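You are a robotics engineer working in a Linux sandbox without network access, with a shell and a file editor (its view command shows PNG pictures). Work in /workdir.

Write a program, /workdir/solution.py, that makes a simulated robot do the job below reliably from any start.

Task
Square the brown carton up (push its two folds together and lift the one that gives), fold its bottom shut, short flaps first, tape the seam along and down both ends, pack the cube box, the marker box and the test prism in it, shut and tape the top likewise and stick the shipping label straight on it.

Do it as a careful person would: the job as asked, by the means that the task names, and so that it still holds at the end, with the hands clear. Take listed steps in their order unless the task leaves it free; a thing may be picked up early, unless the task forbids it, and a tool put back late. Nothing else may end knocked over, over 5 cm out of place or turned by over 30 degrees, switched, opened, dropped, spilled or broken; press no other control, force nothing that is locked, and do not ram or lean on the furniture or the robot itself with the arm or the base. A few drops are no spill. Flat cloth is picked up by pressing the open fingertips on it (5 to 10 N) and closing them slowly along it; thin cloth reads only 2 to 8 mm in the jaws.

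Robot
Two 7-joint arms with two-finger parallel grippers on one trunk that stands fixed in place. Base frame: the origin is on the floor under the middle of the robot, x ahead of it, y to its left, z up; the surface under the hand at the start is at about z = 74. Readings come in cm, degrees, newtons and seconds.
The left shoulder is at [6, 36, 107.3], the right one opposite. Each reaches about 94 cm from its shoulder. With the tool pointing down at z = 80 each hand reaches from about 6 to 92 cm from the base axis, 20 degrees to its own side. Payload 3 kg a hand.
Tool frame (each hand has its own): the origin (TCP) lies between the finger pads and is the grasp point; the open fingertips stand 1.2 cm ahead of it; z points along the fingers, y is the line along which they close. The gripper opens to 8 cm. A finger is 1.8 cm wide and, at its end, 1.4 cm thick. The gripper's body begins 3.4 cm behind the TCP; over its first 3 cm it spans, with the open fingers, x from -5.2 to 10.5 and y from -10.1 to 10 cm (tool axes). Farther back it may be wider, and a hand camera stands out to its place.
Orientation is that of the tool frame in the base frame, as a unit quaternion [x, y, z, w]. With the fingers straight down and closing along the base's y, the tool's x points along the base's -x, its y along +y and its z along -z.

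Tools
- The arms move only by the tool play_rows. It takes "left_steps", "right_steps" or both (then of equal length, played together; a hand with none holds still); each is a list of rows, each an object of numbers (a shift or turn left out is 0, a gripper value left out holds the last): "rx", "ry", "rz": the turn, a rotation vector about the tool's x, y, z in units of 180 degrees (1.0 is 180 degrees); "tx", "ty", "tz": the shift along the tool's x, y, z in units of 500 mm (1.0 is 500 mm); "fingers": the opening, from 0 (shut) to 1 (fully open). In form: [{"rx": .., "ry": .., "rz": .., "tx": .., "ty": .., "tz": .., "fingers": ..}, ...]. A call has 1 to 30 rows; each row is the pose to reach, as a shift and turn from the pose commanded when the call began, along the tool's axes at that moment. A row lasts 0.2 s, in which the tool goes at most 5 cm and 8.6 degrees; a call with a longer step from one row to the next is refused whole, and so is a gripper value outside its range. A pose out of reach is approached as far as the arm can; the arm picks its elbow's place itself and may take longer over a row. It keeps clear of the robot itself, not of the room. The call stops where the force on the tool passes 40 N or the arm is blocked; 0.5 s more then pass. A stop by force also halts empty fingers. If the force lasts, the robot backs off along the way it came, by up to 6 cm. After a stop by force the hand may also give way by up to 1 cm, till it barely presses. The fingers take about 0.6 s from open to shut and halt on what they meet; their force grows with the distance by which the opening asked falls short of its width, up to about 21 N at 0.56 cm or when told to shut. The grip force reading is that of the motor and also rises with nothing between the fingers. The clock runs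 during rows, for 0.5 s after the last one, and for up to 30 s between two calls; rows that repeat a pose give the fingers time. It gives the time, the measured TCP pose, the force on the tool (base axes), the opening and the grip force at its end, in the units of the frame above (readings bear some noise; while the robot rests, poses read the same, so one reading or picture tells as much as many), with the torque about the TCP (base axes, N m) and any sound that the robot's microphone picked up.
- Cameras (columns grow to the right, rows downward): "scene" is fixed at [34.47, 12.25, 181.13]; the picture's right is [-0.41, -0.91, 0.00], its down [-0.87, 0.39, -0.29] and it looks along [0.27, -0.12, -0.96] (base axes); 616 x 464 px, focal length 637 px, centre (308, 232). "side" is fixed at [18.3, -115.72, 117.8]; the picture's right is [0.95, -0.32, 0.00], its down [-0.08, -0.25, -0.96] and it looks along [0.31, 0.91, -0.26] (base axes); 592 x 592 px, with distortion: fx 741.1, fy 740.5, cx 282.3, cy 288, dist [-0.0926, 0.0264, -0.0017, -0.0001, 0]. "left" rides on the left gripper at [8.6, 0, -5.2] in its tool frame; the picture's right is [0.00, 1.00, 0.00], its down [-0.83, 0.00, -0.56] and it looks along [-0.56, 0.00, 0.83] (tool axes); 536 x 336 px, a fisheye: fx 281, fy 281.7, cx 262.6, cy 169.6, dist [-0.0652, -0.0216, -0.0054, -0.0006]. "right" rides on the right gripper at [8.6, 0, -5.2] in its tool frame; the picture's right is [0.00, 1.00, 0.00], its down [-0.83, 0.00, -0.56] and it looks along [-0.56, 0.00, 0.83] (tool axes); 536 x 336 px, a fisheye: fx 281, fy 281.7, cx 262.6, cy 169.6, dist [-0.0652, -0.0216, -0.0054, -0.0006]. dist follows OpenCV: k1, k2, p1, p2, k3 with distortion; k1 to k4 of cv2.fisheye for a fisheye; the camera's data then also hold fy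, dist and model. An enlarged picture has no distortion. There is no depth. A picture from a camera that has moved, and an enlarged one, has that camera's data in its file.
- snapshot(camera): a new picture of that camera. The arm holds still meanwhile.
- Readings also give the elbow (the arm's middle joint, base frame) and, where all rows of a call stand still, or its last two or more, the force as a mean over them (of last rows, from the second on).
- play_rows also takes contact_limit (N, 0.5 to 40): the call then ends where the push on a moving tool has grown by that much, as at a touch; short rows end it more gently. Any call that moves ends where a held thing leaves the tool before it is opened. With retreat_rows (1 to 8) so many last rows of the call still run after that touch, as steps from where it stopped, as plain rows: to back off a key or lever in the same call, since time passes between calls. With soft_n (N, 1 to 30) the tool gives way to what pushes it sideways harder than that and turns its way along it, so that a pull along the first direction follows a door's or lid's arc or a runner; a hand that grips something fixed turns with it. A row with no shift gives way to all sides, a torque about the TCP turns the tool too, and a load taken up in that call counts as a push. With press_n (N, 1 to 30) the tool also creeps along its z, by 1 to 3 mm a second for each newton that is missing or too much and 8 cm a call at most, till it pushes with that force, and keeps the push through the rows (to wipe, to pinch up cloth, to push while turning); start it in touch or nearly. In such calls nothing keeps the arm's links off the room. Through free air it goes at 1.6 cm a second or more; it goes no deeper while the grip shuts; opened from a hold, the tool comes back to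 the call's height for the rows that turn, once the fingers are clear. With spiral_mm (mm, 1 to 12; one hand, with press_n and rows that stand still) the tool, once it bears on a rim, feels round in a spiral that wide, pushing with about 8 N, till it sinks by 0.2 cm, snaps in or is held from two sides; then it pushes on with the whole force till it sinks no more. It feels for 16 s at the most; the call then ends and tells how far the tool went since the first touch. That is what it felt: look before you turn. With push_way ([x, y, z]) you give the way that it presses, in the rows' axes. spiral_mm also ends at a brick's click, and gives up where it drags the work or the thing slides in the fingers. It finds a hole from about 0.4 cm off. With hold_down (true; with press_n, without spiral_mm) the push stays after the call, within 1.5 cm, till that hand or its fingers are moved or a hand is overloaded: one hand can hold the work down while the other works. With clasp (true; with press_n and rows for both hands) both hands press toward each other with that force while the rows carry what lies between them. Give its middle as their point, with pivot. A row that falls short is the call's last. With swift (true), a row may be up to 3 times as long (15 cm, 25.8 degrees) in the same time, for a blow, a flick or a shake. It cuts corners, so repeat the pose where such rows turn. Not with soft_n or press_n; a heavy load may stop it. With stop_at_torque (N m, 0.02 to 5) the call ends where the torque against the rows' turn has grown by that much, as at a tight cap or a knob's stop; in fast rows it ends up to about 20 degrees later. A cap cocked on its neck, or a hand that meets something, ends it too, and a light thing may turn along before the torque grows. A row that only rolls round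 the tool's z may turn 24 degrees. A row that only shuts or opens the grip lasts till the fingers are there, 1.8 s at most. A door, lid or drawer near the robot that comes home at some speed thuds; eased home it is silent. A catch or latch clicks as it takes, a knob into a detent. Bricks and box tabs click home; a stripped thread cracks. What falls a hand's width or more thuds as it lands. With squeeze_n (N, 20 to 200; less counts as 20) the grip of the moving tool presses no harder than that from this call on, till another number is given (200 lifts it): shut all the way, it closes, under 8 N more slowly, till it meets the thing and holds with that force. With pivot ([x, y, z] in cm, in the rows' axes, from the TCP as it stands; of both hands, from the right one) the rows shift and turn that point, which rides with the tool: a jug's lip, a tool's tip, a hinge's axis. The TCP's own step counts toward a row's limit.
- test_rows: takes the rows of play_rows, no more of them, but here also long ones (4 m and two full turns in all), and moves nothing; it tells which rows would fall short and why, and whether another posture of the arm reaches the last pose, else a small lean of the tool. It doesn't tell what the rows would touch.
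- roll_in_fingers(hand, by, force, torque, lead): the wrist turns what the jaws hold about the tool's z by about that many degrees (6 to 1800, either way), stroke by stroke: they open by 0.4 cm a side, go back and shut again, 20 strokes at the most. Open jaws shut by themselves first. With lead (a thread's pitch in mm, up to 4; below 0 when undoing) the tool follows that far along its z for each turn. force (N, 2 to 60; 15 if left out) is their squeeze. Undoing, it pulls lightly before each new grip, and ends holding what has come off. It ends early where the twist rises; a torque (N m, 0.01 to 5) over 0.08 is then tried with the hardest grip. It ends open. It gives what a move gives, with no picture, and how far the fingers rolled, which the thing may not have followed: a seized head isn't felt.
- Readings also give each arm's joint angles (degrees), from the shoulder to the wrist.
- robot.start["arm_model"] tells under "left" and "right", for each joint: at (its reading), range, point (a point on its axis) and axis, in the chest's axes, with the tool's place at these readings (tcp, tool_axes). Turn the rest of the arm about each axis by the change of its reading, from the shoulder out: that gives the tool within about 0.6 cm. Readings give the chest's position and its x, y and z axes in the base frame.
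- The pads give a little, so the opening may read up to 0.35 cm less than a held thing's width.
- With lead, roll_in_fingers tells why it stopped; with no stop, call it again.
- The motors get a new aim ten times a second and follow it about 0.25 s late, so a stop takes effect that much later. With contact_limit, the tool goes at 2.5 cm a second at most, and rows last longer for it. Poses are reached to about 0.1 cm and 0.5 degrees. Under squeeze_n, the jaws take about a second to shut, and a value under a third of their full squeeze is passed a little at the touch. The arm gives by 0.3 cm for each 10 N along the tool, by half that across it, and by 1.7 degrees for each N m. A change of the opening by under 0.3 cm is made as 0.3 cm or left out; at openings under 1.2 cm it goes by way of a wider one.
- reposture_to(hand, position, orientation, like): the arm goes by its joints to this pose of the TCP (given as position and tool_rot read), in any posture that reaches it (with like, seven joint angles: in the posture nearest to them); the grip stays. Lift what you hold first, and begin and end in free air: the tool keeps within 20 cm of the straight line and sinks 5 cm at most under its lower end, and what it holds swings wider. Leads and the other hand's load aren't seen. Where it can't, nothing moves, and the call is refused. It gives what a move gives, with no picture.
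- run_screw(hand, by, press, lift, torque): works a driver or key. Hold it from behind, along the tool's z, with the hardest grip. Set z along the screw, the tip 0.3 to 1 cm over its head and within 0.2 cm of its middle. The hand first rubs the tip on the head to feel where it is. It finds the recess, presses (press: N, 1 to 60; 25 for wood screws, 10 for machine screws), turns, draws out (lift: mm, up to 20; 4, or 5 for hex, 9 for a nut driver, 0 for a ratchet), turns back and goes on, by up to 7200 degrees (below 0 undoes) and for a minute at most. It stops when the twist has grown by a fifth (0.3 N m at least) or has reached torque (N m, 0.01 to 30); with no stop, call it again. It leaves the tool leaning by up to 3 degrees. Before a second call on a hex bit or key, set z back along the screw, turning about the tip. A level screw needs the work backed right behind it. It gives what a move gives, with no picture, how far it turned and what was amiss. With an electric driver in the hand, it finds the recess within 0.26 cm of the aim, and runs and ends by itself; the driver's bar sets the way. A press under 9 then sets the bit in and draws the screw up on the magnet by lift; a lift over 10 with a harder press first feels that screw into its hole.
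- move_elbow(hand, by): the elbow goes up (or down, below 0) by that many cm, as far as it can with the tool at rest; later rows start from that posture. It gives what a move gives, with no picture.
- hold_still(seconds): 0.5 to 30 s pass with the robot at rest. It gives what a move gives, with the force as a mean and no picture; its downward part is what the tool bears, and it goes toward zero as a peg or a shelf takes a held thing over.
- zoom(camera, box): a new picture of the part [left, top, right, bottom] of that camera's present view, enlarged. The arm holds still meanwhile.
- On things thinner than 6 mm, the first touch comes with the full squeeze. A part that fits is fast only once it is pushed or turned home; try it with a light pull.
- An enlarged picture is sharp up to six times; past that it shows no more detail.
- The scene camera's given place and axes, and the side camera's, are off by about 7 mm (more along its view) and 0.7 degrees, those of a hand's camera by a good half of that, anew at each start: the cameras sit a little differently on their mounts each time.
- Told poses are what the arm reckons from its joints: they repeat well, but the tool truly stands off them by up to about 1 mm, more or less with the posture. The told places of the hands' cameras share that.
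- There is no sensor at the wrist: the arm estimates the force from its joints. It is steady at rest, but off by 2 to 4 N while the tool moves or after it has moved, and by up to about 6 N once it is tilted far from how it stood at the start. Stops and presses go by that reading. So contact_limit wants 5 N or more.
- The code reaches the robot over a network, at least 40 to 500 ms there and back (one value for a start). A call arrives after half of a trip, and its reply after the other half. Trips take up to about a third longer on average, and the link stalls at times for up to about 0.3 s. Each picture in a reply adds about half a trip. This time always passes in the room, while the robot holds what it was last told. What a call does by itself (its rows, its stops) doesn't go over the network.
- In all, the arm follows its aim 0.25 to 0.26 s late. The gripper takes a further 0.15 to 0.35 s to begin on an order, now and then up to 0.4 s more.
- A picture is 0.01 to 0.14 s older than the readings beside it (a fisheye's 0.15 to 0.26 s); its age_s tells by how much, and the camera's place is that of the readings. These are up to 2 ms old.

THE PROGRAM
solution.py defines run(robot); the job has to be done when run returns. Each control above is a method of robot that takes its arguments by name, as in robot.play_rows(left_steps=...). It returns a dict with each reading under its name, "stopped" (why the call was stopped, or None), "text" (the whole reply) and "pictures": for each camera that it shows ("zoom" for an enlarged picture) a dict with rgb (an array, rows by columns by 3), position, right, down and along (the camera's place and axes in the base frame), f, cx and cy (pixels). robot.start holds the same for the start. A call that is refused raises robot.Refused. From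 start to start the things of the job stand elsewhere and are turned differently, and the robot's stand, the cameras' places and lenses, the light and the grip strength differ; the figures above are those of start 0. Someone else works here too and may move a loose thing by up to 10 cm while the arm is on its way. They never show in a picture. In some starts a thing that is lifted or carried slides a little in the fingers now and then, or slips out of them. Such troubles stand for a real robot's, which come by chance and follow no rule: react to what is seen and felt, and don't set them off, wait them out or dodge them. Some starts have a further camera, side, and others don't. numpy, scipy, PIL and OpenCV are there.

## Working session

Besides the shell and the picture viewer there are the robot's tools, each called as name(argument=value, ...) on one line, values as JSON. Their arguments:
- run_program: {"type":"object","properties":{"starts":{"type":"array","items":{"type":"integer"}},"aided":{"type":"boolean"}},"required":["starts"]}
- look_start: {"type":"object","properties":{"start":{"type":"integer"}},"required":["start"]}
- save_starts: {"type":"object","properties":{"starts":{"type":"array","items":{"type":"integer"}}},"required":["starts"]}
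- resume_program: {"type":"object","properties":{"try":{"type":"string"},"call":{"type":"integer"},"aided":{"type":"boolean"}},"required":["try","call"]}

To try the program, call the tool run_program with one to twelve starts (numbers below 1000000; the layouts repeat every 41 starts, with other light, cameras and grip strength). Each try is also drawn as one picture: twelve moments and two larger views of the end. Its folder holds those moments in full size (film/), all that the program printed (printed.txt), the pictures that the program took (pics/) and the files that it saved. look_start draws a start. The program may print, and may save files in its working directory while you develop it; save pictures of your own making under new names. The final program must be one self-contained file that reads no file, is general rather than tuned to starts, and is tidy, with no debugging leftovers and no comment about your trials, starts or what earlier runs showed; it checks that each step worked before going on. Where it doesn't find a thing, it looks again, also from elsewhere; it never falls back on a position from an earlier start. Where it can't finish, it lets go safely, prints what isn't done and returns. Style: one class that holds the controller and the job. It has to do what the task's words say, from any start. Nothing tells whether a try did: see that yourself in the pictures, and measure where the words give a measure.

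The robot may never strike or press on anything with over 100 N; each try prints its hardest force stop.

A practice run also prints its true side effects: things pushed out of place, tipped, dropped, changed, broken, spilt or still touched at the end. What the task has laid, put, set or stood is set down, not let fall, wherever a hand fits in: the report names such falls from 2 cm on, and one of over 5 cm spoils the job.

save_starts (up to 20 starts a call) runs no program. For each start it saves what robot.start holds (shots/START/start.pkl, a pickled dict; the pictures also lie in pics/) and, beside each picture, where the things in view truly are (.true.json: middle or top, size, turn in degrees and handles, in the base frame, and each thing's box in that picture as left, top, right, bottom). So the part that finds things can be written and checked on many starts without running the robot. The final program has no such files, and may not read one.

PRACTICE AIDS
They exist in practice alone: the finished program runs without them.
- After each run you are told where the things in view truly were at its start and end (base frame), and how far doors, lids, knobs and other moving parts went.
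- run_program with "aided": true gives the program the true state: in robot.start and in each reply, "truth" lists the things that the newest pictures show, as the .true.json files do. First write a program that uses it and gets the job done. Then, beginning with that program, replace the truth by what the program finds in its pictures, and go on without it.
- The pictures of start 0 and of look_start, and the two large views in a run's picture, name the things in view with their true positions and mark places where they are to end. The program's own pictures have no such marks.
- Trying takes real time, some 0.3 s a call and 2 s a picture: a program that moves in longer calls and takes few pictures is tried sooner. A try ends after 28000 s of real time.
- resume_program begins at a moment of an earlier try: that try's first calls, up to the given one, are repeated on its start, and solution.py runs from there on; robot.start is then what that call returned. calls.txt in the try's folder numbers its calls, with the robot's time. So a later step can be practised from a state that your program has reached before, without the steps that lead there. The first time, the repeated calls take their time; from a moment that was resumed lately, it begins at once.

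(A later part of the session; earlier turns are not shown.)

```bash
cd /workdir; cat src/a_head.py src/b_vision.py
```

```text
"""Erect a carton, pack it, tape it shut and label it, with two arms and their hand cameras.

Lengths are in cm and angles in degrees, in the robot's base frame. A pose is (position, axes).
"""
import re
from types import SimpleNamespace

import cv2
import numpy as np
from scipy.spatial.transform import Rotation

X, Y, Z = np.eye(3)
HANDS = ("left", "right")
TABLE = 74.0
TIP = 1.2  # the fingertips stand this far ahead of the TCP

# The carton: inner length and width, height of its walls, width of its flaps, thickness of the card.
LENGTH, WIDTH, WALL, FLAP, SHORT_FLAP, CARD = 22.0, 16.0, 10.1, 8.0, 7.65, 0.35
STATION_YAW = -40.0  # heading of the seam while the carton is folded and packed
SQUEEZE = 0.5  # each hand aims this far into a wall that it clasps


class Stopped(RuntimeError):
    """A move did not go as it should; the step may be tried again."""


class Unseen(RuntimeError):
    """The pictures do not show what was looked for."""


# ---------------------------------------------------------------- geometry

def vec(*values):
    return np.array(values, float)


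def unit(v):
    return np.asarray(v, float) / np.linalg.norm(v)


def sin(angle):
    return np.sin(np.radians(angle))


def cos(angle):
    return np.cos(np.radians(angle))


def wrap(angle, period=360.0):
    return (angle + period / 2) % period - period / 2


def heading(v):
    return np.degrees(np.arctan2(v[1], v[0]))


def turn(axis, angle):
    return Rotation.from_rotvec(unit(axis) * np.radians(angle)).as_matrix()


def frame(z, x=None, y=None):
    """Axes with the given z, and with x or y as near as can be to the one given."""
    z = unit(z)
    x = unit(x - z * (x @ z)) if y is None else unit(np.cross(y, z))
    return np.column_stack([x, np.cross(z, x), z])


def leaning(side, lean):
    """Direction of fingers that point down from a hand which leans toward `side`."""
    return -Z * cos(lean) - side * sin(lean)


def shifted(pose, by):
    return (pose[0] + by, *pose[1:])


def angle_between(a, b):
    return np.degrees(np.arccos(np.clip((np.trace(a.T @ b) - 1) / 2, -1, 1)))


def blend(a, b, count):
    """`count` even steps from pose a to pose b."""
    twist = Rotation.from_matrix(a[1].T @ b[1]).as_rotvec()
    return [(a[0] + (b[0] - a[0]) * f, a[1] @ Rotation.from_rotvec(twist * f).as_matrix(), *b[2:])
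            for f in np.arange(1, count + 1) / count]


def in_steps(paths, step, swing):
    """Cut paths of equal length, whose poses are reached together, into short steps."""
    out = {hand: [path[0]] for hand, path in paths.items()}
    for i in range(1, len(next(iter(paths.values())))):
        need = max(max(np.linalg.norm(p[i][0] - p[i - 1][0]) / step, angle_between(p[i - 1][1], p[i][1]) / swing)
                   for p in paths.values())
        for hand, path in paths.items():
            out[hand] += blend(path[i - 1], path[i], max(1, int(np.ceil(need - 1e-3))))
    return out


def joined(*parts):
    """Moves of one hand or both, which follow each other, as a path of the same length for each hand."""
    paths = {hand: [next(part[hand][0] for part in parts if hand in part)]
             for hand in HANDS if any(hand in part for part in parts)}
    for part in parts:
        count = max(map(len, part.values()))
        for hand, path in paths.items():
            path += part.get(hand, [])
            path += path[-1:] * (count - len(part.get(hand, [])))
    return paths


def stretch(paths, first, last):
    return {hand: path[first:last] for hand, path in paths.items()}


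def block(middle, axes, size):
    """A cuboid, as an obstacle."""
    return np.asarray(middle, float), axes, np.asarray(size, float) / 2


def slab(points):
    """The cuboid with these eight corners, which come in the order that corners() gives."""
    edges = points[[4, 2, 1]] - points[0]
    return block(points.mean(0), frame(edges[2], x=edges[0]), np.linalg.norm(edges, axis=1))


def corners(box):
    signs = np.array([(i, j, k) for i in (-1, 1) for j in (-1, 1) for k in (-1, 1)])
    return box[0] + (signs * box[2]) @ box[1].T


def distance_to(points, box):
    d = np.abs((points - box[0]) @ box[1]) - box[2]
    return np.linalg.norm(np.maximum(d, 0), axis=-1) + np.minimum(d.max(-1), 0)


def place(x, y, yaw, **more):
    """Where a thing stands on the table."""
    axes = turn(Z, yaw)
    return SimpleNamespace(at=vec(x, y, TABLE), yaw=yaw, axes=axes, u=axes[:, 0], v=axes[:, 1], **more)


# ---------------------------------------------------------------- kinematics

# Spheres (place in the tool frame, radius) that cover the hand; the last eight stand for what it holds.
HAND_BALLS = [((0, 0, -13), 4.5), ((0, -6, -12.5), 3), ((0, -7.3, -6.7), 3.4), ((0, -2.5, -6.7), 3.4),
              ((0, 2.5, -6.7), 3.4), ((0, 7.3, -6.7), 3.4), ((9.3, 0, -6.3), 1.9), ((5.5, 0, -8), 1.2),
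              ((-3.6, 0, -6.2), 2.1), ((0, -3.6, -1), 2.2), ((0, 3.6, -1), 2.2)] + [((0, 0, -1), 2)] * 8
LINK_BALLS = 18


def arm_model(data, origin, axes):
    """Joint axes of one arm in the base frame, and spheres that cover its links."""
    point = np.array(data["point"]) @ axes + origin
    axis = np.array([unit(a) for a in data["axis"]]) @ axes
    tcp = np.array(data["tcp"]) @ axes + origin
    tool = Rotation.from_matrix((np.array(data["tool_axes"]) @ axes).T).as_matrix()
    fore, bulge = axis[4] * np.sign(axis[4] @ (point[4] - point[3])), -axis[5]
    balls = [(1, point[1] + 5.5 * axis[1], 6.5), (1, point[1] - 5.5 * axis[1], 6.5), (1, (point[1] + point[2]) / 2, 6),
             (2, point[2], 6), (2, point[3] + 5.5 * axis[3], 6.2), (3, point[3] - 5.5 * axis[3], 6.2),
             (3, point[4] - 36 * fore, 6), (4, point[4] - 27 * fore, 6), (4, point[4] - 19 * fore + 3 * bulge, 5.5),
             (4, point[4] - 10 * fore + 8 * bulge, 4), (4, point[4] + 8.5 * bulge, 5.3), (5, point[4], 5.4),
             (5, tcp - 24.5 * tool[:, 2], 5), (5, tcp - 18.5 * tool[:, 2], 5), (4, point[4] + 4.3 * bulge, 5.4)]
    balls += [(3, point[3] + share * (point[4] - point[3]), 6.5) for share in (0.35, 0.55, 0.75)]
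    balls += [(6, tcp + tool @ at, radius) for at, radius in HAND_BALLS]
    link, ball, radius = map(np.array, zip(*balls))
    return SimpleNamespace(zero=np.array(data["at"]), limits=np.array(data["range"]), point=point, axis=axis,
                           skew=np.array([np.cross(np.eye(3), a) for a in axis]), tcp=tcp, tool=tool,
                           link=link, ball=ball, radius=radius.astype(float))


def chain(arm, q):
    """Turn and shift of each link, for many postures at once."""
    a = np.radians(q - arm.zero)[:, :, None, None]
    own = np.eye(3) + np.sin(a) * arm.skew + (1 - np.cos(a)) * (arm.skew @ arm.skew)
    offset = arm.point - (own @ arm.point[:, :, None])[..., 0]
    axes, shift = own.copy(), offset.copy()
    for i in range(1, 7):
        shift[:, i] = shift[:, i - 1] + (axes[:, i - 1] @ offset[:, i, :, None])[..., 0]
        axes[:, i] = axes[:, i - 1] @ own[:, i]
    return axes, shift


def tool_pose(arm, q):
    axes, shift = chain(arm, q[None])
    return axes[0, 6] @ arm.tcp + shift[0, 6], axes[0, 6] @ arm.tool


def arm_balls(arm, q):
    axes, shift = chain(arm, q.reshape(-1, 7))
    balls = (axes[:, arm.link] @ arm.ball[:, :, None])[..., 0] + shift[:, arm.link]
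    return balls.reshape(*q.shape[:-1], -1, 3)


def solve(arm, q, pose, rounds=3):
    """Least joint motions that take the postures q to the pose, and how far each falls short."""
    for _ in range(rounds):
        axes, shift = chain(arm, q)
        tcp = axes[:, 6] @ arm.tcp + shift[:, 6]
        point, axis = (axes @ arm.point[:, :, None])[..., 0] + shift, (axes @ arm.axis[:, :, None])[..., 0]
        twist = Rotation.from_matrix(pose[1] @ (axes[:, 6] @ arm.tool).transpose(0, 2, 1)).as_rotvec()
        error = np.hstack([(pose[0] - tcp) / 30, twist])
        size = np.linalg.norm(error, axis=1)
        error *= np.minimum(1, 0.4 / (size + 1e-9))[:, None]
        jac = np.concatenate([np.cross(axis, tcp[:, None] - point) / 30, axis], 2)
        change = jac @ np.linalg.solve(jac.transpose(0, 2, 1) @ jac + 1e-3 * np.eye(6), error[..., None])
        q = np.clip(q + np.degrees(change[..., 0]), *arm.limits.T)
    return q, size * 30


def postures(arm, pose, near):
    """Distinct postures that reach the pose."""
    random = np.random.default_rng(0)
    q = arm.limits.mean(1) + random.uniform(-0.45, 0.45, (300, 7)) * np.ptp(arm.limits, axis=1)
    q[:, 3] = random.uniform(70, 150, len(q))
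    q[:40] = near + random.normal(0, 1, (40, 7)) * np.linspace(0, 40, 40)[:, None]
    q, short = solve(arm, q, pose, 30)
    q = q[short < 0.05]
    return q[np.sort(np.unique(np.round(q / 11), axis=0, return_index=True)[1])]


def follow(arm, q, poses):
    """How the postures q go along the poses, and how far each falls short at worst."""
    trace, worst = [], np.zeros(len(q))
    for pose in poses:
        q, short = solve(arm, q, pose)
        trace.append(q)
        worst = np.maximum(worst, short)
    return np.array(trace), worst


def ball_gap(a, a_radius, b, b_radius):
    """Gaps between two sets of spheres, pair by pair."""
    squared = (a * a).sum(-1)[..., None] + (b * b).sum(-1)[..., None, :] - 2 * a @ np.swapaxes(b, -1, -2)
    return np.sqrt(np.maximum(squared, 0)) - a_radius[:, None] - b_radius


def hand_gap(poses, boxes):
    """Least gap between a hand at these poses and the boxes."""
    at, radius = map(np.array, zip(*HAND_BALLS[:9], HAND_BALLS[-1]))
    balls = np.array([pose[0] + at @ pose[1].T for pose in poses])
    return min((distance_to(balls, box) - radius).min() for box in boxes)


# ---------------------------------------------------------------- pictures

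def project(view, points):
    """Pixels of points in a view, which is a pinhole or a fisheye picture."""
    x, y, z = np.moveaxis((points - view.position) @ view.axes, -1, 0)
    if view.dist is None:
        scale = 1 / np.maximum(z, 0.5)
    else:
        off = np.hypot(x, y) + 1e-9
        theta = np.minimum(np.arctan2(off, z), 1.4)
        scale = theta * np.polyval([*view.dist[::-1], 1], theta ** 2) / off
    return np.stack([x * scale, y * scale], -1) * view.focal + view.centre


def on_level(view, pixels, z):
    """Points at height z that these pixels of a pinhole view show."""
    flat = (np.asarray(pixels, float) - view.centre) / view.focal
    rays = np.concatenate([flat, np.ones_like(flat[..., :1])], -1) @ view.axes.T
    return view.position + rays * (z - view.position[2]) / rays[..., 2:]


def sample(image, pixels, outside=0.0):
    pixels = pixels.astype(np.float32)
    return cv2.remap(image, pixels[..., 0], pixels[..., 1], cv2.INTER_LINEAR, borderValue=outside)


def tones(rgb, table):
    """Redness, blueness and lightness of each pixel, as logarithms against the table's colour."""
    level = np.log((cv2.GaussianBlur(rgb.astype(np.float32), (0, 0), 0.8) + 4) / (table + 4).astype(np.float32))
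    return level[..., 0] - level[..., 1], level[..., 2] - level[..., 1], level[..., 1]


COLOURS = {
    "brown": lambda r, b, light: (r - b > 0.15) & (r < 0.55) & (b > -0.9) & (b < -0.06),
    "red": lambda r, b, light: (r > 0.4) & (b > -0.2) & (light > -2),
    "yellow": lambda r, b, light: (b < -0.65) & (r < 0.38) & (light > -1),
    "blue": lambda r, b, light: (b - r > 0.38) & (light > -2),
    "dark": lambda r, b, light: (light < -0.7) & (b - r > 0.02) & (b - r < 0.5),
    "white": lambda r, b, light: (b - r > 0.055) & (b - r < 0.3) & (light > -0.7),
    "pale": lambda r, b, light: (b - r > 0.035) & (light > -0.7),
}


def colour_mask(view, *names):
    return np.any([COLOURS[name](*view.tones) for name in names], axis=0).astype(np.uint8)


def blobs(mask, least):
    """The pixels of each patch of at least that size, largest first."""
    _, labels, stats, _ = cv2.connectedComponentsWithStats(mask)
    order = 1 + np.argsort(-stats[1:, cv2.CC_STAT_AREA])
    return [np.argwhere(labels == i)[:, ::-1] for i in order if stats[i, cv2.CC_STAT_AREA] >= least]


def draw(view, hulls):
    """The share of each pixel that the convex polygons cover."""
    height, width = view.hidden.shape
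    image = np.zeros((2 * height, 2 * width), np.uint8)
    for hull in hulls:
        cv2.fillConvexPoly(image, np.int32(np.clip(hull * 2 + 0.5, -9000, 9000) * 16), 255, shift=4)
    return cv2.resize(image, (width, height), interpolation=cv2.INTER_AREA).astype(np.float32) / 255


def outline(view, solids):
    """The picture of a union of convex solids, and points on its rim: two vertices, a share, a normal."""
    pixels = project(view, np.vstack(solids))
    hulls, first = [], 0
    for solid in solids:
        own = np.float32(pixels[first:first + len(solid)])
        hulls.append(first + cv2.convexHull(own, returnPoints=False)[:, 0])
        first += len(solid)
    drawn = draw(view, [pixels[hull] for hull in hulls])
    a, b = np.concatenate(hulls), np.concatenate([np.roll(hull, -1) for hull in hulls])
    counts = np.minimum(np.linalg.norm(pixels[b] - pixels[a], axis=1) / 3 + 0.5, 300).astype(int)
    share = np.concatenate([(np.arange(n) + 0.5) / max(n, 1) for n in counts])[:, None]
    a, b = np.repeat(a, counts), np.repeat(b, counts)
    edge = pixels[b] - pixels[a]
    normal = edge[:, ::-1] * (1, -1) / np.linalg.norm(edge, axis=1, keepdims=True)
    at = pixels[a] + edge * share
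    keep = np.zeros(len(at), bool)
    if len(at):
        keep = (sample(drawn, (at + 2 * normal)[None])[0] < 0.3) & (sample(view.hidden, at[None], 1.0)[0] < 0.5)
    return drawn, at[keep], a[keep], b[keep], share[keep], normal[keep]


def fit(views, masks, model, start, spread, reaches=(3, 3, 3, 2, 2, 1.2, 1.2, 0.7, 0.7, 0.5, 0.5)):
    """Fit a model's outline to masks; gives its values and the share of the rim that then agrees.

    model(values, view) gives convex solids; `spread` is how far each value may be from `start`.
    """
    start, spread = np.asarray(start, float), np.asarray(spread, float)
    values, agree = start.copy(), 0.0
    for reach in reaches:
        rows, misses = [], []
        for view, mask in zip(views, masks):
            solids = model(values, view)
            drawn, at, a, b, share, normal = outline(view, solids)
            if len(at) < 8:
                continue
            points = np.vstack(solids)
            scale = view.focal[0] / np.mean((points - view.position) @ view.axes[:, 2])
            offsets = np.linspace(-reach, reach, 21) * scale
            lines = at[:, None] + normal[:, None] * offsets[:, None]
            misses.append(sample((mask - drawn) * (1 - view.hidden), lines).mean(1) * 2 * reach)
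            pixels, slopes = project(view, points), []
            for nudge in np.eye(len(values)) * 0.02:
                moved = (project(view, np.vstack(model(values + nudge, view))) - pixels) / 0.02 / scale
                slopes.append(((moved[a] * (1 - share) + moved[b] * share) * normal).sum(1))
            rows.append(np.transpose(slopes))
        if not rows:
            return start, 0.0
        rows, misses = np.vstack(rows), np.concatenate(misses)
        weight = 1 / (1 + (misses / (0.3 * reach if reach < 1 else reach)) ** 2) ** 2 / reach ** 2
        values += np.linalg.solve((rows.T * weight) @ rows + np.diag(spread ** -2),
                                  (rows.T * weight) @ misses + (start - values) / spread ** 2)
        agree = np.mean(np.abs(misses) < 0.6 * reach)
    return values, agree


def resampled(view, axes, focal, centre, size):
    """The view as a pinhole camera at the same place would see it."""
    new = SimpleNamespace(**{**vars(view), "axes": axes, "focal": vec(focal, focal), "centre": centre, "dist": None})
    flat = (np.stack(np.meshgrid(np.arange(size[0]), np.arange(size[1])), -1) - centre) / focal
    pixels = project(view, view.position + 50 * (flat @ axes[:, :2].T + axes[:, 2]))
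    new.rgb, new.tones = sample(view.rgb, pixels), [sample(tone, pixels) for tone in view.tones]
    new.hidden = sample(view.hidden, pixels, 1.0)
    return new


def close_up(view, point, radius, size=220):
    """A square view of the ball of that radius round the point."""
    way = point - view.position
    focal = size / 2 * np.linalg.norm(way) / radius
    return resampled(view, frame(way, x=view.axes[:, 0]), focal, vec(size, size) / 2, (size, size))


def overhead(view):
    """A view straight down in which a pixel shows the same spot of the table for every camera."""
    centre = (view.position[:2] - (15, -90))[::-1] * 3
    return resampled(view, np.column_stack([-Y, -X, -Z]), 3 * (view.position[2] - TABLE), (480, 330) - centre, (480, 330))


# ---------------------------------------------------------------- shapes, as lists of convex solids

def cuboid(low, high):
    return corners(block(np.add(low, high) / 2, np.eye(3), np.subtract(high, low)))


def disc(x, y, radius, *heights):
    return np.array([(x + radius * cos(a), y + radius * sin(a), z) for a in range(0, 360, 15) for z in heights])


def standing_at(solids, x, y, yaw):
    axes = turn(Z, yaw)
    return [solid @ axes.T + (x, y, TABLE) for solid in solids]


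OPEN, SHUT = (0, 0, 0, 0), (90, 90, 90, 90)


def carton_shape(opening, lower, upper):
    """Walls and flaps about the carton's middle: x along it, y across, z toward the upper flaps.

    Walls count from the one at -y, anticlockwise; a flap's angle is 90 when it is folded shut.
    """
    slant = WIDTH * vec(cos(opening), sin(opening), 0) / 2
    ends = [i * LENGTH / 2 * X + j * slant for i, j in ((-1, -1), (1, -1), (1, 1), (-1, 1))]
    solids = []
    for i in range(4):
        a, b = ends[i], ends[(i + 1) % 4]
        along = (b - a) / (LENGTH, WIDTH)[i % 2]
        out, half, width = vec(along[1], -along[0], 0), WALL / 2 - CARD * (i % 2), (FLAP, SHORT_FLAP)[i % 2]
        solids.append(np.array([p + out * d + Z * z for p in (a, b) for d in (0, CARD) for z in (-half, half)]))
        for sign, angle in ((-1, lower[i]), (1, upper[i])):
            way, face = sign * Z * cos(angle) - out * sin(angle), out * cos(angle) + sign * Z * sin(angle)
            solids.append(np.array([p + sign * half * Z + way * r + face * d for p in (a + 0.3 * along, b - 0.3 * along)
                                    for r in (0, width) for d in (0, CARD)]))
    return solids


def lying_shape(opening, far=OPEN):
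    """The carton on its long wall, about the middle of that wall on the table."""
    lift = vec(WIDTH / 2 * cos(opening), 0, WIDTH / 2 * sin(opening) + CARD)
    return [solid[:, [0, 2, 1]] + lift for solid in carton_shape(opening, OPEN, far)]


def upright_shape(opening, lower, upper):
    """The carton on its lower flaps, about the spot of the table under its middle."""
    return [solid + Z * (hinge_height(lower) - WALL / 2) for solid in carton_shape(opening, lower, upper)]


def hinge_height(lower):
    """Height of the upper long flaps' folds above the table."""
    return WALL + (CARD if lower == SHUT else FLAP + 0.1)


# Each item: length, width, height, colours, shape.
ITEMS = {
    "marker box": (9.0, 4.6, 3.4, ("blue",), [cuboid((-4.5, -2.3, 0), (4.5, 2.3, 3.4))]),
    "test prism": (10.0, 4.2, 3.6, ("yellow",),
                   [np.array([(x, 2.1 * cos(a), 1.8 + 2.1 * sin(a)) for x in (-5, 5) for a in range(0, 360, 60)])]),
    "cube box": (8.2, 5.4, 3.0, ("white",), [cuboid((-4.1, -2.7, 0), (4.1, 2.7, 3.0))]),
}

# The items in the order of packing: the height at which each is held, its place along the seam, the height of what
# it is set on, and the roll of the hand that gets it there past the end walls.
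PACKING = {
    "cube box": SimpleNamespace(grip=2.3, along=-2.1, floor=CARD, roll=18),
    "marker box": SimpleNamespace(grip=2.6, along=0.4, floor=CARD, roll=0),
    "test prism": SimpleNamespace(grip=2.0, along=0.4, floor=CARD + 3.4, roll=0),
}
PACKING_LEAN = 20.0

# The tape gun's frame has its origin in the handle's middle, x toward the nose and z along the roller.
GUN_LEVEL = 2.9
GUN_RED = [cuboid((-6.3, -1, GUN_LEVEL - 1.35), (6.3, 1, GUN_LEVEL + 1.35)), disc(12.3, 2.8, 3.4, 2 * GUN_LEVEL)]
ROLLER, ROLLER_RADIUS = vec(23.4, -3.45, 0), 1.3
GUN_GRIP = vec(5, 0, 0.3), frame(leaning(-X, 24), x=X)


def gun_boxes(gun):
    """The lying gun as obstacles: handle, roll and nose."""
    parts = (((0, 0, 2.3), 0, (13, 2.4, 4.6)), ((12.6, 2.7, 2.9), 0, (10, 10, 5.8)), ((12.6, 2.7, 2.9), 45, (10, 10, 5.8)),
             ((20.7, -1.8, 2.9), -25, (9, 3.6, 5.8)))
    return [block(gun.at + gun.axes @ at, gun.axes @ turn(Z, yaw), size) for at, yaw, size in parts]


def gun_balls(grip):
    """Spheres, in the tool frame, that cover the gun when the tool has this pose in the gun's frame."""
    parts = ((-5, 0, 1.9), (-1, 0, 1.9), (10.2, 2.7, 3.3), (12.6, 5.1, 3.3), (15, 2.7, 3.3), (12.6, 0.3, 3.3), (19, -1.5, 3.1), (22.5, -2.7, 3.2))
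    return [((vec(x, y, 0) - grip[0]) @ grip[1], radius) for x, y, radius in parts]


# The label lies on its feeder with its free end toward +x; the leaflet leans back toward +x.
LABEL_LENGTH, LABEL_WIDTH, FEEDER_HEIGHT = 11.4, 7.6, 7.5
LABEL_SHAPE = [cuboid((-LABEL_LENGTH / 2, -LABEL_WIDTH / 2, FEEDER_HEIGHT), (LABEL_LENGTH / 2, LABEL_WIDTH / 2, FEEDER_HEIGHT))]
LEAFLET = block((7.65, 0, 13.25), turn(Y, 30), (0.4, 42, 30.6))
```

```bash
cd /workdir; cat src/c_robot.py
```

```text
def other(hand):
    return HANDS[hand == "left"]


class CartonJob:
    """The controller of both arms, and the job."""

    def __init__(self, robot):
        self.robot, self.now = robot, robot.start
        origin, axes = np.array(self.now["chest position"]), np.array(self.now["chest axes"])
        self.arm = {hand: arm_model(self.now["arm_model"][hand], origin, axes) for hand in HANDS}
        self.aim = {hand: self.pose(hand) for hand in HANDS}
        self.camera = {hand: self.camera_of(hand, self.now["pictures"][hand]) for hand in HANDS}
        self.columns = [block(arm.point[0] - 15 * Z, np.eye(3), (16, 16, 44)) for arm in self.arm.values()]
        self.columns.append(block(origin - 20 * X, np.eye(3), (12, 12, 200)))
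        self.things = {}
        self.near_edge, self.right_end, self.left_end = 20.0, -90.0, 70.0
        self.gun = self.gun_home = self.carton = self.label = self.leaflet = self.station = self.lying_place = None
        self.items, self.sounds = {}, []
        self.held = dict.fromkeys(HANDS)
        self.lower, self.gun_grip = OPEN, GUN_GRIP

    # ------------------------------------------------------------ readings and plain moves

    def call(self, control, **arguments):
        reply = getattr(self.robot, control)(**arguments)
        if "left_position" in reply:
            self.now = reply
        self.sounds += re.findall(r"\w+", " ".join(re.findall(r"heard: (.*)", reply["text"])))
        return reply

    def pose(self, hand):
        return vec(*self.now[hand + "_position"]), Rotation.from_quat(self.now[hand + "_tool_rot"]).as_matrix()

    def joints(self, hand):
        return vec(*self.now[hand + "_joint angles"])

    def force(self, hand):
        return vec(*self.now.get(hand + "_mean force", self.now[hand + "_force"]))

    def opening(self, hand):
        return self.now[hand + "_grip_width"]

    def wait(self, seconds):
        self.call("hold_still", seconds=seconds)

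    def try_move(self, step=3.5, swing=7.5, rest=2, options=None, **paths):
        """Take the hands through poses, each with an opening or not; gives the reason if they stopped."""
        count = max(len(path) for path in paths.values())
        paths = {hand: [self.aim[hand], *path] + [path[-1]] * (count - len(path)) for hand, path in paths.items()}
        rows = {hand: path[1:] + path[-1:] * rest for hand, path in in_steps(paths, step, swing).items()}
        while any(rows.values()):
            size = min(next((i for i, row in enumerate(path[:30]) if angle_between(self.aim[hand][1], row[1]) > 160),
                            min(len(path), 30)) for hand, path in rows.items())
            steps = {hand + "_steps": [self.row(hand, *row) for row in path[:size]] for hand, path in rows.items()}
            reply = self.call("play_rows", **steps, **(options or {}))
            trouble = reply["stopped"] or ("a pose is out of reach" if "out of reach" in reply["text"] else None)
            if trouble:
                self.aim.update({hand: self.pose(hand) for hand in (HANDS if reply["stopped"] else rows)})
                brushed = re.search(r"row (\d+) \((\w+) hand\): the held thing left", trouble)
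                if not brushed or self.held[brushed[2]]:
                    return trouble
                size = int(brushed[1])
            else:
                self.aim.update({hand: path[size - 1][:2] for hand, path in rows.items()})
            rows = {hand: path[size:] for hand, path in rows.items()}
        return None

    def move(self, **arguments):
        trouble = self.try_move(**arguments)
        if trouble:
            raise Stopped(f"a move was stopped ({trouble})")

    def attempt(self, action, *arguments, **named):
        """Do an action; if it is stopped, take the hands clear. Tells whether it ran to its end."""
        try:
            action(*arguments, **named)
        except Stopped:
            self.back_off()
            return False
        return True

    def back_off(self):
        """Draw the empty hands back along their fingers, and up."""
        paths = {}
        for hand in HANDS:
            position, axes = self.aim[hand]
            if self.held[hand] is None and position[2] < TABLE + 30:
                if self.opening(hand) < 2:
                    self.try_move(**{hand: [(position, axes, 2.5)]})
                back = position - 3 * axes[:, 2]
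                paths[hand] = [(back, axes), (back + Z * max(TABLE + 30 - back[2], 0), axes)]
        if paths:
            self.try_move(step=1.5, **paths)

    def row(self, hand, position, axes, opening=None):
        start, start_axes = self.aim[hand]
        shift = start_axes.T @ (position - start) / 50
        twist = Rotation.from_matrix(start_axes.T @ axes).as_rotvec() / np.pi
        row = dict(zip(("tx", "ty", "tz", "rx", "ry", "rz"), map(float, (*shift, *twist))))
        return row if opening is None else {**row, "fingers": float(opening) / 8}

    def grip(self, **openings):
        self.move(**{hand: [(*self.aim[hand], opening)] for hand, opening in openings.items()})

    def withdraw(self, step=2.5, **shifts):
        self.move(step=step, rest=0, **{hand: [shifted(self.aim[hand], by)] for hand, by in shifts.items()})

    # ------------------------------------------------------------ choosing postures and getting there

    def boxes(self, *without):
        return [box for name, boxes in self.things.items() if name not in without for box in boxes]

    def room_gap(self, hand, q, count=None, past_other=False):
        """Least gap to the room of the first `count` spheres of the arm, for each posture."""
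        arm = self.arm[hand]
        balls, radius = arm_balls(arm, q)[..., :count, :], arm.radius[:count]
        gap = np.minimum(self.left_end + 8 - balls[..., 1], balls[..., 2] - TABLE)
        for box in self.boxes():
            gap = np.minimum(gap, distance_to(balls, box))
        for i, column in enumerate(self.columns):
            first = 7 if i == HANDS.index(hand) else 0
            gap[..., first:] = np.minimum(gap[..., first:], distance_to(balls[..., first:, :], column))
        gap = np.minimum((gap - radius).min(-1), (arm.limits[3, 1] - 8 - q[..., 3]) / 2)
        if count is None:
            own = ball_gap(balls[..., LINK_BALLS + 2:, :], radius[LINK_BALLS + 2:], balls[..., :8, :], radius[:8])
            gap = np.minimum(gap, 2 + own.min((-1, -2)))
        if count is None and self.held[hand] == "tape gun":
            roller_axis = chain(arm, q.reshape(-1, 7))[0][:, 6] @ arm.tool @ self.gun_grip[1][2]
            gap = np.minimum(gap, 11 - 20 * np.abs(roller_axis[:, 2]).reshape(gap.shape))
        if past_other:
            second = self.arm[other(hand)]
            fixed = arm_balls(second, self.joints(other(hand)))
            gap = np.minimum(gap, ball_gap(balls, radius, fixed, second.radius).min((-1, -2)) - 1.5)
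        return gap

    def ways(self, hand, poses, start=None):
        """The best joint traces along the poses, and their costs."""
        arm, now = self.arm[hand], self.joints(hand)
        q = postures(arm, poses[0], now) if start is None else start[None]
        if not len(q):
            return np.tile(now, (len(poses), 1, 1)), vec(1e4)
        trace, short = follow(arm, q, poses)
        margin = np.minimum(trace - arm.limits[:, 0], arm.limits[:, 1] - trace).min((0, 2))
        speed = np.abs(np.diff(trace, axis=0, prepend=trace[:1])).max((0, 2))
        gap = self.room_gap(hand, trace, LINK_BALLS).min(0)
        cost = (np.maximum(4 - gap, 0) ** 2 + np.maximum(4 - margin / 5, 0) ** 2 + np.maximum(speed / 5 - 3, 0) ** 2
                + 100 * np.maximum(short - 0.3, 0) + np.abs(q - now) @ (1, 1, 1, 0.5, 0.6, 0.5, 0.3) / 150)
        best = np.argsort(cost)[:20]
        return trace[:, best], cost[best]

    def plan(self, keep=(), **paths):
        """The cost of the best postures from which the hands can follow the paths, and those postures.

        Hands named in `keep` begin in the posture that they have.
        """
        count = max(len(path) for path in paths.values())
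        poses = in_steps({hand: list(path) + [path[-1]] * (count - len(path)) for hand, path in paths.items()}, 4.5, 9)
        found = {hand: self.ways(hand, path, self.joints(hand) if hand in keep else None) for hand, path in poses.items()}
        if len(found) == 1:
            (hand, (trace, cost)), = found.items()
            return cost[0], {hand: trace[:, 0]}
        (left, left_cost), (right, right_cost) = found["left"], found["right"]
        some = np.linspace(0, len(left) - 1, min(len(left), 40)).astype(int)
        gap = ball_gap(arm_balls(self.arm["left"], left[some])[:, :, None], self.arm["left"].radius,
                       arm_balls(self.arm["right"], right[some])[:, None], self.arm["right"].radius)
        gap[..., LINK_BALLS:, LINK_BALLS:] = 99
        cost = left_cost[:, None] + right_cost + np.maximum(5 - gap.min((0, 3, 4)), 0) ** 2
        i, j = np.unravel_index(cost.argmin(), cost.shape)
        return cost[i, j], {"left": left[:, i], "right": right[:, j]}

    def prepare(self, *choices, keep=()):
        """Bring the hands to the start of the best of these sets of paths; gives its number."""
        plans = [self.plan(keep, **paths) for paths in choices]
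        best = int(np.argmin([cost for cost, _ in plans]))
        cost, traces = plans[best]
        if cost > 60:
            raise RuntimeError("the arms have no posture for the next move")
        goals = {hand: trace[0] for hand, trace in traces.items() if hand not in keep}
        if len(traces) == 1:
            (hand, trace), = traces.items()
            if self.room_gap(hand, trace, past_other=True).min() < min(3, self.room_gap(hand, trace).min()):
                self.retire(other(hand))
        self.travel(**goals)
        for hand in goals:
            self.aim[hand] = self.pose(hand)
        return best

    def route(self, hand, goal, seed=0):
        """Postures by way of which the arm gets to the goal clear of everything, or None."""
        arm, start, random = self.arm[hand], self.joints(hand), np.random.default_rng(seed)
        ends = self.room_gap(hand, np.array([start, goal]), past_other=True)
        if ends[1] < min(0.5, self.room_gap(hand, goal[None])[0]):
            return None
        knots = np.linspace(start, goal, 4)[None]
        for scatter in (0, 25, 15, 40, 15, 8)[seed > 0:]:
            knots = np.repeat(knots, 100 if scatter else 1, 0)
            knots[1:, 1:3] += scatter * (random.normal(size=(len(knots) - 1, 2, 7)) * 0.6
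                                         + random.normal(size=(len(knots) - 1, 1, 7)) * 0.8) * vec(1, 0.7, 1, 0.7, 1, 1, 1)
            knots[:, 1:3] = np.clip(knots[:, 1:3], arm.limits[:, 0] + 5, arm.limits[:, 1] - 5)
            q = np.concatenate([np.linspace(knots[:, i], knots[:, i + 1], 9, axis=1) for i in range(3)], 1)
            way = np.cumsum(np.abs(np.diff(q, axis=1, prepend=q[:, :1])).max(2), 1)
            wanted = np.minimum(3.5, np.minimum(ends[0] + way / 20, ends[1] + (way[:, -1:] - way) / 20))
            lack = np.maximum(wanted - self.room_gap(hand, q, past_other=True), 0).max(1)
            lack[0] += seed > 0 and scatter == 25
            best = np.argmin(lack * 100 + way[:, -1])
            knots = knots[best:best + 1]
            if lack[best] < 0.5:
                return knots[0] if scatter else knots[0, ::3]
        return knots[0] if lack[best] < 2 else None

    def travel(self, **goals):
        """Bring the arms into these postures, one after the other; an arm that is in the way makes room first."""
        for order in (list(goals), list(goals)[::-1]):
            if all(self.go_round(hand, goals[hand]) for hand in order):
                return
        for order in (list(goals), list(goals)[::-1]):
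            self.retire(other(order[0]))
            if all(self.go_round(hand, goals[hand]) for hand in order):
                return
        raise RuntimeError("an arm finds no clear way")

    def go_round(self, hand, goal):
        """Take the arm to the posture by a clear route, if it has one that the robot accepts."""
        for seed in range(5):
            knots = self.route(hand, goal, seed)
            if knots is None:
                return False
            try:
                for a, b in zip(knots, knots[1:]):
                    self.swing(hand, a, b)
            except self.robot.Refused:
                continue
            return True
        return False

    def swing(self, hand, a, b):
        """Go by the joints from posture a to b, in legs that keep near a straight line."""
        arm = self.arm[hand]
        points = [tool_pose(arm, q)[0] for q in (a, (a + b) / 2, b)]
        bow = np.linalg.norm(points[1] - (points[0] + points[2]) / 2)
        if bow > 6 or points[1][2] < min(points[0][2], points[2][2]) - 2 or np.abs(b - a)[:6].max() > 80:
            self.swing(hand, a, (a + b) / 2)
            self.swing(hand, (a + b) / 2, b)
        elif np.abs(b - self.joints(hand)).max() > 0.7:
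            position, axes = tool_pose(arm, b)
            reply = self.call("reposture_to", hand=hand, position=position.tolist(), like=b.tolist(),
                              orientation=Rotation.from_matrix(axes).as_quat().tolist())
            self.aim[hand] = self.pose(hand)
            if reply["stopped"]:
                raise Stopped(f"an arm was stopped on its way ({reply['stopped']})")

    def lookout(self, hand, target):
        """A pose, out of the other hand's way, whose camera looks at the target."""
        side = unit(vec(-16, 26 if hand == "left" else -26, 0))
        return vec(*target[:2], TABLE + 41) + side * 27, frame(leaning(side, 8), x=side)

    def lookout_posture(self, hand, target):
        arm = self.arm[hand]
        q = postures(arm, self.lookout(hand, target), arm.zero)
        cost = np.abs(q - arm.zero) @ (1, 1, 1, 0.5, 1, 0.5, 0.3) + 20 * np.maximum(4 - self.room_gap(hand, q), 0) ** 2
        return q[cost.argmin()]

    def retire(self, hand):
        if not self.go_round(hand, self.lookout_posture(hand, self.station.at)):
            raise RuntimeError(f"the {hand} arm finds no way back")

    def carry(self, hand, name=None, balls=()):
        """Note what the hand holds, with spheres (place in the tool frame, radius) that cover it."""
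        arm = self.arm[hand]
        self.held[hand] = name
        for i, (at, radius) in enumerate((list(balls) + HAND_BALLS[-8:])[:8]):
            arm.ball[i - 8], arm.radius[i - 8] = arm.tcp + arm.tool @ at, radius
        self.things.pop(name, None)
```

```bash
cd /workdir; cat src/d_look.py
```

```text
    # ------------------------------------------------------------ seeing

    @staticmethod
    def view_of(picture):
        dist = vec(*picture["dist"]) if picture.get("model") == "fisheye" else None
        return SimpleNamespace(position=vec(*picture["position"]), rgb=np.ascontiguousarray(picture["rgb"]), dist=dist,
                               axes=np.column_stack([unit(picture[key]) for key in ("right", "down", "along")]),
                               focal=vec(picture["f"], picture.get("fy", picture["f"])),
                               centre=vec(picture["cx"], picture["cy"]))

    def camera_of(self, hand, picture):
        """A hand's camera in its tool frame, with the table's colour and the error of its mount, both still unknown."""
        view, (position, axes) = self.view_of(picture), self.pose(hand)
        view.position, view.axes = axes.T @ (view.position - position), axes.T @ view.axes
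        view.table, view.error = None, np.zeros(6)
        return view

    @staticmethod
    def corrected(view, error):
        """The view of a camera that sits off its told place by a shift (cm) and a turn (degrees) in the tool frame."""
        twist = Rotation.from_rotvec(np.radians(view.tool @ error[3:])).as_matrix()
        return SimpleNamespace(**{**vars(view), "position": view.position + view.tool @ error[:3], "axes": twist @ view.axes})

    def picture(self, hand, point=None, radius=None):
        """A view from a hand's camera: all of it, or the ball of that radius round the point, enlarged."""
        camera, (position, axes) = self.camera[hand], self.pose(hand)
        box = None
        if point is not None:
            local = axes.T @ (point - position)
            size = vec(*camera.rgb.shape[1::-1])
            half = size / size[1] * camera.focal[0] * np.arctan(radius / np.linalg.norm(local - camera.position))
            middle = np.clip(project(camera, local), half, size - half)
            box = [int(v) for v in (*(middle - half), *(middle + half))] if half[1] < 0.35 * size[1] else None
        if box:
            picture = self.call("zoom", camera=hand, box=box)["pictures"]["zoom"]
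        else:
            picture = self.call("snapshot", camera=hand)["pictures"][hand]
        return self.develop(hand, picture)

    def develop(self, hand, picture):
        """Add the tones to a picture, and the part of it that the robot hides."""
        camera, view = self.camera[hand], self.view_of(picture)
        position, view.tool = self.pose(hand)
        view.hand = hand
        view = self.corrected(view, camera.error)
        hidden = np.zeros(view.rgb.shape[:2], np.uint8)
        if view.dist is not None:
            hidden[:] = 1
            cv2.circle(hidden, np.int32(view.centre).tolist(), int(0.9 * view.focal[0]), 0, -1)
        inner = self.opening(hand) / 2 - 0.2
        for side in (1, -1):
            for low, high in (((-1.2, inner, -1.5), (1.2, inner + 2.2, 1.5)), ((-1.6, inner + 0.6, -3.6), (1.6, inner + 3.6, -0.5)),
                              ((-3, 0, -6), (3, 10.3, -3.2))):
                pixels = project(view, position + cuboid(low, high) * (1, side, 1) @ view.tool.T)
                cv2.fillConvexPoly(hidden, cv2.convexHull(np.int32(np.clip(pixels, -5000, 5000))), 1)
        second = self.arm[other(hand)]
        for ball, radius in zip(arm_balls(second, self.joints(other(hand))), second.radius):
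            if unit(ball - view.position) @ view.axes[:, 2] > 0.3:
                rim = disc(0, 0, radius + 1, 0) @ frame(ball - view.position, x=view.axes[:, 0]).T + ball
                cv2.fillConvexPoly(hidden, np.int32(np.clip(project(view, rim), -5000, 5000)), 1)
        view.hidden = hidden.astype(np.float32)
        if camera.table is None:
            camera.table = self.table_colour(view)
        view.tones = tones(view.rgb, camera.table)
        return view

    @staticmethod
    def table_colour(view):
        """The commonest bright colour on the middle of the table."""
        spots = np.array([[(x, y, TABLE) for x in np.arange(55, 72, 0.5)] for y in np.arange(-60, 42, 0.5)])
        pixels = project(view, spots)
        colours = sample(cv2.blur(view.rgb, (3, 3)), pixels)[sample(view.hidden, pixels, 1.0) < 0.5].astype(float) + 1
        colours = colours[colours[:, 1] > np.median(colours[:, 1])]
        warmth = np.log(colours[:, 0] / colours[:, 2])
        counts, edges = np.histogram(warmth, np.arange(-0.5, 1, 0.02))
        return np.median(colours[np.abs(warmth - edges[counts.argmax()] - 0.01) < 0.04], axis=0)

    @staticmethod
    def filled_mask(view, *colours):
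        """A colour mask with print and other holes filled."""
        mask = cv2.morphologyEx(colour_mask(view, *colours), cv2.MORPH_OPEN, np.ones((3, 3), np.uint8))
        contours = cv2.findContours(mask, cv2.RETR_EXTERNAL, cv2.CHAIN_APPROX_SIMPLE)[0]
        return cv2.drawContours(mask, contours, -1, 1, -1)

    def search(self, views, name, shape, colours, area, yaws, near=None):
        """Find a rigid thing on the table by its colours; gives its place, or None."""
        points = np.vstack(shape)
        middle = (points.min(0) + points.max(0)) / 2
        radius = np.linalg.norm(points - middle, axis=1).max()
        seeds = []
        for view in views:
            top = self.without_others(overhead(view), name)
            mask = self.filled_mask(top, *colours) * (top.hidden < 0.5)
            for blob in blobs(cv2.morphologyEx(mask, cv2.MORPH_CLOSE, np.ones((7, 7), np.uint8)), 9 * area * 0.35)[:6]:
                spot = on_level(top, blob.mean(0), TABLE + middle[2])
                if len(blob) < 9 * area * 5 and self.on_table(spot) and (near is None or np.linalg.norm((spot - near)[:2]) < 20):
                    seeds += [spot] * all(np.linalg.norm(spot - seed) > 0.4 * radius for seed in seeds)
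        best, best_score = None, 0.0
        for seed in seeds:
            parts = [self.without_others(close_up(view, seed, radius * 1.3 + 3, 150), name) for view in views]
            parts = sorted(parts, key=lambda part: part.hidden.mean() + np.linalg.norm(part.position - seed) / 100)[:3]
            masks = [self.filled_mask(part, *colours) for part in parts]

            def model(values, _=None):
                return standing_at(shape, *values)

            def score(values):
                drawn = [outline(part, model(values))[0] * (1 - part.hidden) for part in parts]
                return sum((d * mask).sum() for d, mask in zip(drawn, masks)) / (sum(d.sum() for d in drawn) + 50)

            starts = sorted(([*(seed - turn(Z, yaw) @ middle)[:2], yaw] for yaw in yaws), key=score)
            for start in starts[-2:]:
                values, agree = fit(parts, masks, model, start, (10, 10, 40), np.minimum(radius / 3, (6, 6, 3, 3, 2, 1.2, 0.7, 0.7)))
                if agree * score(values) > best_score and self.on_table(values):
                    best, best_score = values, agree * score(values)
        return place(*best, score=best_score) if best_score > 0.25 else None

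    def on_table(self, spots):
        x, y = spots[..., 0], spots[..., 1]
        return (x > self.near_edge) & (x < self.near_edge + 66) & (y > self.right_end + 1) & (y < self.left_end - 1)

    def without_others(self, view, name):
        """The view with the fixtures hidden that could be taken for the named thing."""
        alike = {"cube box": ("leaflet", "feeder"), "label": ("leaflet",), "carton": ("tape gun",), "test prism": ("tape gun",)}
        hulls = [cv2.convexHull(np.float32(project(view, corners(box))))[:, 0]
                 for thing in alike.get(name, ()) for box in self.things.get(thing, ())]
        return SimpleNamespace(**{**vars(view), "hidden": np.maximum(view.hidden, draw(view, hulls))})

    def find_table(self, views):
        """The table's near edge and its two ends: the lines beyond which little has the table's colour."""
        tops = [overhead(view) for view in views]
        seen = sum(1 - top.hidden for top in tops)
        off = sum((cv2.blur(top.tones[1] - top.tones[0], (3, 3)) > 0.028) * (1 - top.hidden) for top in tops)
        xs = on_level(tops[0], [(0, row) for row in range(len(seen))], TABLE)[:, 0]
        ys = on_level(tops[0], [(column, 0) for column in range(seen.shape[1])], TABLE)[:, 1]

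        def first_off(part, axis, candidates, values):
            share = ((off * part).sum(axis) + 1) / ((seen * part).sum(axis) + 1)
            return values[candidates & (share > 0.6)]

        self.near_edge = first_off(np.abs(ys + 10) < 50, 1, xs < 60, xs).max(initial=18)
        strip = (np.abs(xs - self.near_edge - 24) < 22)[:, None]
        self.left_end = first_off(strip, 0, ys > 40, ys).min(initial=60)
        self.right_end = first_off(strip, 0, ys < -60, ys).max(initial=-85)

    def find_leaflet(self, views):
        """The leaflet, by its lower part, which stands out against the table."""
        tops = [overhead(view) for view in views]
        masks, feet = [], []
        for top in tops:
            spots = on_level(top, np.stack(np.meshgrid(*map(np.arange, top.hidden.shape[::-1])), -1), TABLE)
            pale = colour_mask(top, "pale") * self.on_table(spots) * (top.hidden < 0.5)
            masks.append(cv2.morphologyEx(pale, cv2.MORPH_OPEN, np.ones((3, 3), np.uint8)))
            feet += [spots[blob[:, 1], blob[:, 0]] for blob in blobs(masks[-1], 2500)[:1]]
            covered = cv2.dilate(colour_mask(top, "brown", "dark", "red"), np.ones((5, 5), np.uint8))
            top.hidden = np.maximum(top.hidden, np.float32(covered | ~self.on_table(spots)))
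        if not feet:
            return None
        feet = np.vstack(feet)
        front = np.percentile(feet[:, 0], 2)
        start = (front, np.median(feet[feet[:, 0] < front + 8, 1]), 0)
        values, _ = fit(tops, masks, lambda values, _: standing_at([corners(LEAFLET)], *values), start, (10, 10, 20),
                        (8, 8, 5, 5, 3, 3, 1.5, 1.5, 0.9, 0.9))
        return place(*values)

    def find_label(self, views):
        """The label on its feeder; its x points to the free end."""
        feeder = self.search(views, "label", [cuboid((-6, -5.9, 0), (6, 5.9, FEEDER_HEIGHT))], ("dark", "white"), 150,
                             range(0, 90, 15))
        label = feeder and self.search(views, "label", LABEL_SHAPE, ("white",), 90, range(0, 180, 15), feeder.at)
        if label and (label.at - feeder.at) @ label.u < 0:
            label = place(*label.at[:2], label.yaw + 180)
        return label

    def find_item(self, views, name):
        length, width, _, colours, shape = ITEMS[name]
        return self.search(views, name, shape, colours, length * width, range(0, 180, 15))

    def find_gun(self, views):
        near = None
        for view in views:
            top = overhead(view)
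            red = cv2.morphologyEx(colour_mask(top, "red") * (top.hidden < 0.5), cv2.MORPH_CLOSE, np.ones((3, 3), np.uint8))
            parts = blobs(red, 120)[:2]
            if len(parts) == 2:
                handle, hub = sorted(parts, key=lambda part: np.divide(*np.linalg.eigvalsh(np.cov(part.T))))
                handle, hub = on_level(top, handle.mean(0), TABLE + GUN_LEVEL), on_level(top, hub.mean(0), TABLE + 2 * GUN_LEVEL)
                parts = [close_up(each, (handle + hub) / 2, 16) for each in views]
                values, agree = fit(parts, [colour_mask(part, "red") for part in parts],
                                    lambda values, _: standing_at(GUN_RED, *values),
                                    (*handle[:2], heading(hub - handle) - 12), (5, 5, 20), (2, 2, 1.2, 1.2, 0.7, 0.7, 0.5))
                if agree > (near.score if near else 0.4):
                    near = place(*values, score=agree)
        return near

    def find_flat_carton(self, views):
        """The flat carton, about the middle of its lower long wall; its x points to the fold that lifts."""
        flat = self.search(views, "carton", lying_shape(2), ("brown",), 1000, range(-180, 0, 10))
        if flat is None:
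            return None
        dark = []
        for along in (5, 11):
            slit = flat.at + Z + np.array([[flat.u * (along + d) + flat.v * v for d in np.linspace(-1, 1, 11)]
                                           for v in (-11, -9, -7, 7, 9, 11)])
            dark.append(sum(np.ptp(sample(view.tones[2], project(view, slit)), axis=1).sum()
                            * (sample(view.hidden, project(view, slit), 1.0).max() < 0.5) for view in views))
        return flat if dark[0] > dark[1] else place(*(flat.at + 16 * flat.u)[:2], flat.yaw + 180)

    def note_leaflet(self, leaflet):
        self.leaflet = leaflet
        self.things["leaflet"] = [block(leaflet.at + leaflet.axes @ (LEAFLET[0] + 3 * LEAFLET[1][:, 0]), leaflet.axes @ LEAFLET[1],
                                        (6, 42, 30.6))]

    def note_label(self, label):
        self.label = label
        self.things["feeder"] = [block(label.at - 2.6 * label.u + 3.75 * Z, label.axes, (12.4, 12.4, 7.5)),
                                 block(label.at + FEEDER_HEIGHT * Z, label.axes, (LABEL_LENGTH + 1, LABEL_WIDTH + 1, 0.6))]

    def note_item(self, name, item):
        self.items[name] = item
        self.things[name] = [block(item.at + Z * ITEMS[name][2] / 2, item.axes, ITEMS[name][:3])]

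    def note_gun(self, gun):
        self.gun = gun
        self.things["tape gun"] = gun_boxes(gun)

    def note_carton(self, carton, solids):
        self.carton = carton = SimpleNamespace(**{**vars(carton), "shape": solids})
        points = np.vstack(solids)
        low, high = points.min(0), points.max(0)
        self.things["carton"] = [block(carton.at + carton.axes @ (low + high) / 2, carton.axes, high - low)]

    def lookout_views(self, target, radius=None, hands=HANDS):
        self.travel(**{hand: self.lookout_posture(hand, self.station.at) for hand in hands})
        self.wait(0.5)
        return [self.picture(hand, *((target, radius) if radius else ())) for hand in hands]

    def calibrate(self, views, flat):
        """Find how each camera sits off its told place, from views of the flat carton at several turns of the hand."""
        parts = [self.without_others(close_up(view, flat.at + 8 * flat.u, 28, 360), "carton") for view in views]

        def model(values, view):
            true = self.corrected(view, values[4:10] if view.hand == "left" else values[10:])
            return [(solid - true.position) @ true.axes @ view.axes.T + view.position
                    for solid in standing_at(lying_shape(values[3]), *values[:3])]

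        spread = [3, 3, 5, 1] + [0.5, 0.5, 0.5, 0.5, 0.5, 0.5] * 2
        values, agree = fit(parts, [colour_mask(part, "brown") for part in parts], model,
                            [*flat.at[:2], flat.yaw, 2] + [0] * 12, spread, (1.5, 1.5, 0.9, 0.9, 0.6, 0.6, 0.5))
        if agree < 0.7:
            return False
        self.camera["left"].error, self.camera["right"].error = values[4:10], values[10:]
        return True

    def fit_carton(self, views, shape, extras, spread, wide):
        """Fit a shape with further values, from each of these first guesses at them; near its last place, or anywhere."""
        guess, middle = self.carton, np.vstack(shape(extras[0])).mean(0)
        seeds = [(*guess.at[:2], guess.yaw)]
        for view in views if wide else ():
            top = self.without_others(overhead(view), "carton")
            for blob in blobs(colour_mask(top, "brown") * (top.hidden < 0.5), 2500)[:1]:
                spot = on_level(top, blob.mean(0), TABLE + middle[2])
                seeds += [(*(spot - turn(Z, guess.yaw + by) @ middle)[:2], guess.yaw + by) for by in (-40, -20, 0, 20, 40)]

        def fitted(start, size):
            centre = vec(*start[:2], TABLE) + turn(Z, start[2]) @ middle
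            parts = [self.without_others(close_up(view, centre, 27, size), "carton") for view in views]
            return fit(parts, [colour_mask(part, "brown") for part in parts],
                       lambda values, _: standing_at(shape(values[3:]), *values[:3]), start, [8, 8, 25, *spread])

        start = [*seeds[0], *extras[0]]
        if wide:
            start = max((fitted([*seed, *extra], 150) for seed in seeds for extra in extras), key=lambda found: found[1])[0]
        values, agree = fitted(start, 400)
        return place(*values[:3], opening=values[3], flaps=values[4:], score=agree) if agree > 0.75 else None

    def look_at_carton(self, shape, extras, spread):
        """Find the carton from both lookouts and note it."""
        middle = self.carton.at + self.carton.axes @ np.vstack(shape(extras[0])).mean(0)
        for radius in (21, None):
            carton = self.fit_carton(self.lookout_views(middle, radius), shape, extras, spread, wide=radius is None)
            if carton:
                self.note_carton(carton, shape([carton.opening, *carton.flaps]))
                return carton
        raise Unseen("the carton is not as it should be")

    def look_at_lying(self, *openings, far=OPEN):
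        return self.look_at_carton(lambda values: lying_shape(values[0], far), [[angle] for angle in openings], [30])

    def look_at_upright(self, lower, *uppers):
        return self.look_at_carton(lambda values: upright_shape(values[0], lower, values[1:]),
                                   [[90, *upper] for upper in uppers], [8] + [10] * 4)

    @staticmethod
    def seen(look, *arguments, **named):
        try:
            return look(*arguments, **named)
        except Unseen:
            return None

    def survey(self):
        """Find the table and all that lies on it."""
        views = []
        for x, left_y, right_y, lean in ((39, 20, -30, 10), (53, 26, -20, 0)):
            axes = frame(leaning(X, lean), x=-X)
            self.move(rest=4, left=[(vec(x, left_y, 116), axes)], right=[(vec(x, right_y, 116), axes)])
            views += [self.picture(hand) for hand in HANDS]
        self.find_table(views)
        self.station = place(max(55, self.near_edge + 15), -10, STATION_YAW)
        leaflet = self.find_leaflet(views)
        if leaflet:
            self.note_leaflet(leaflet)
        views += self.lookout_views(self.station.at)
        gun = self.find_gun(views)
        if gun:
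            self.note_gun(gun)
        flat = self.find_flat_carton(views)
        if flat and self.calibrate(views, flat):
            views = [self.corrected(view, self.camera[view.hand].error) for view in views]
        gun, flat, label = self.find_gun(views), self.find_flat_carton(views), self.find_label(views)
        if not (gun and flat and label):
            raise RuntimeError("the carton, the tape gun or the label is not to be seen")
        self.note_gun(gun)
        self.note_carton(flat, lying_shape(2))
        self.note_label(label)
        for name in ITEMS:
            item = self.find_item(views, name)
            if item:
                self.note_item(name, item)
```

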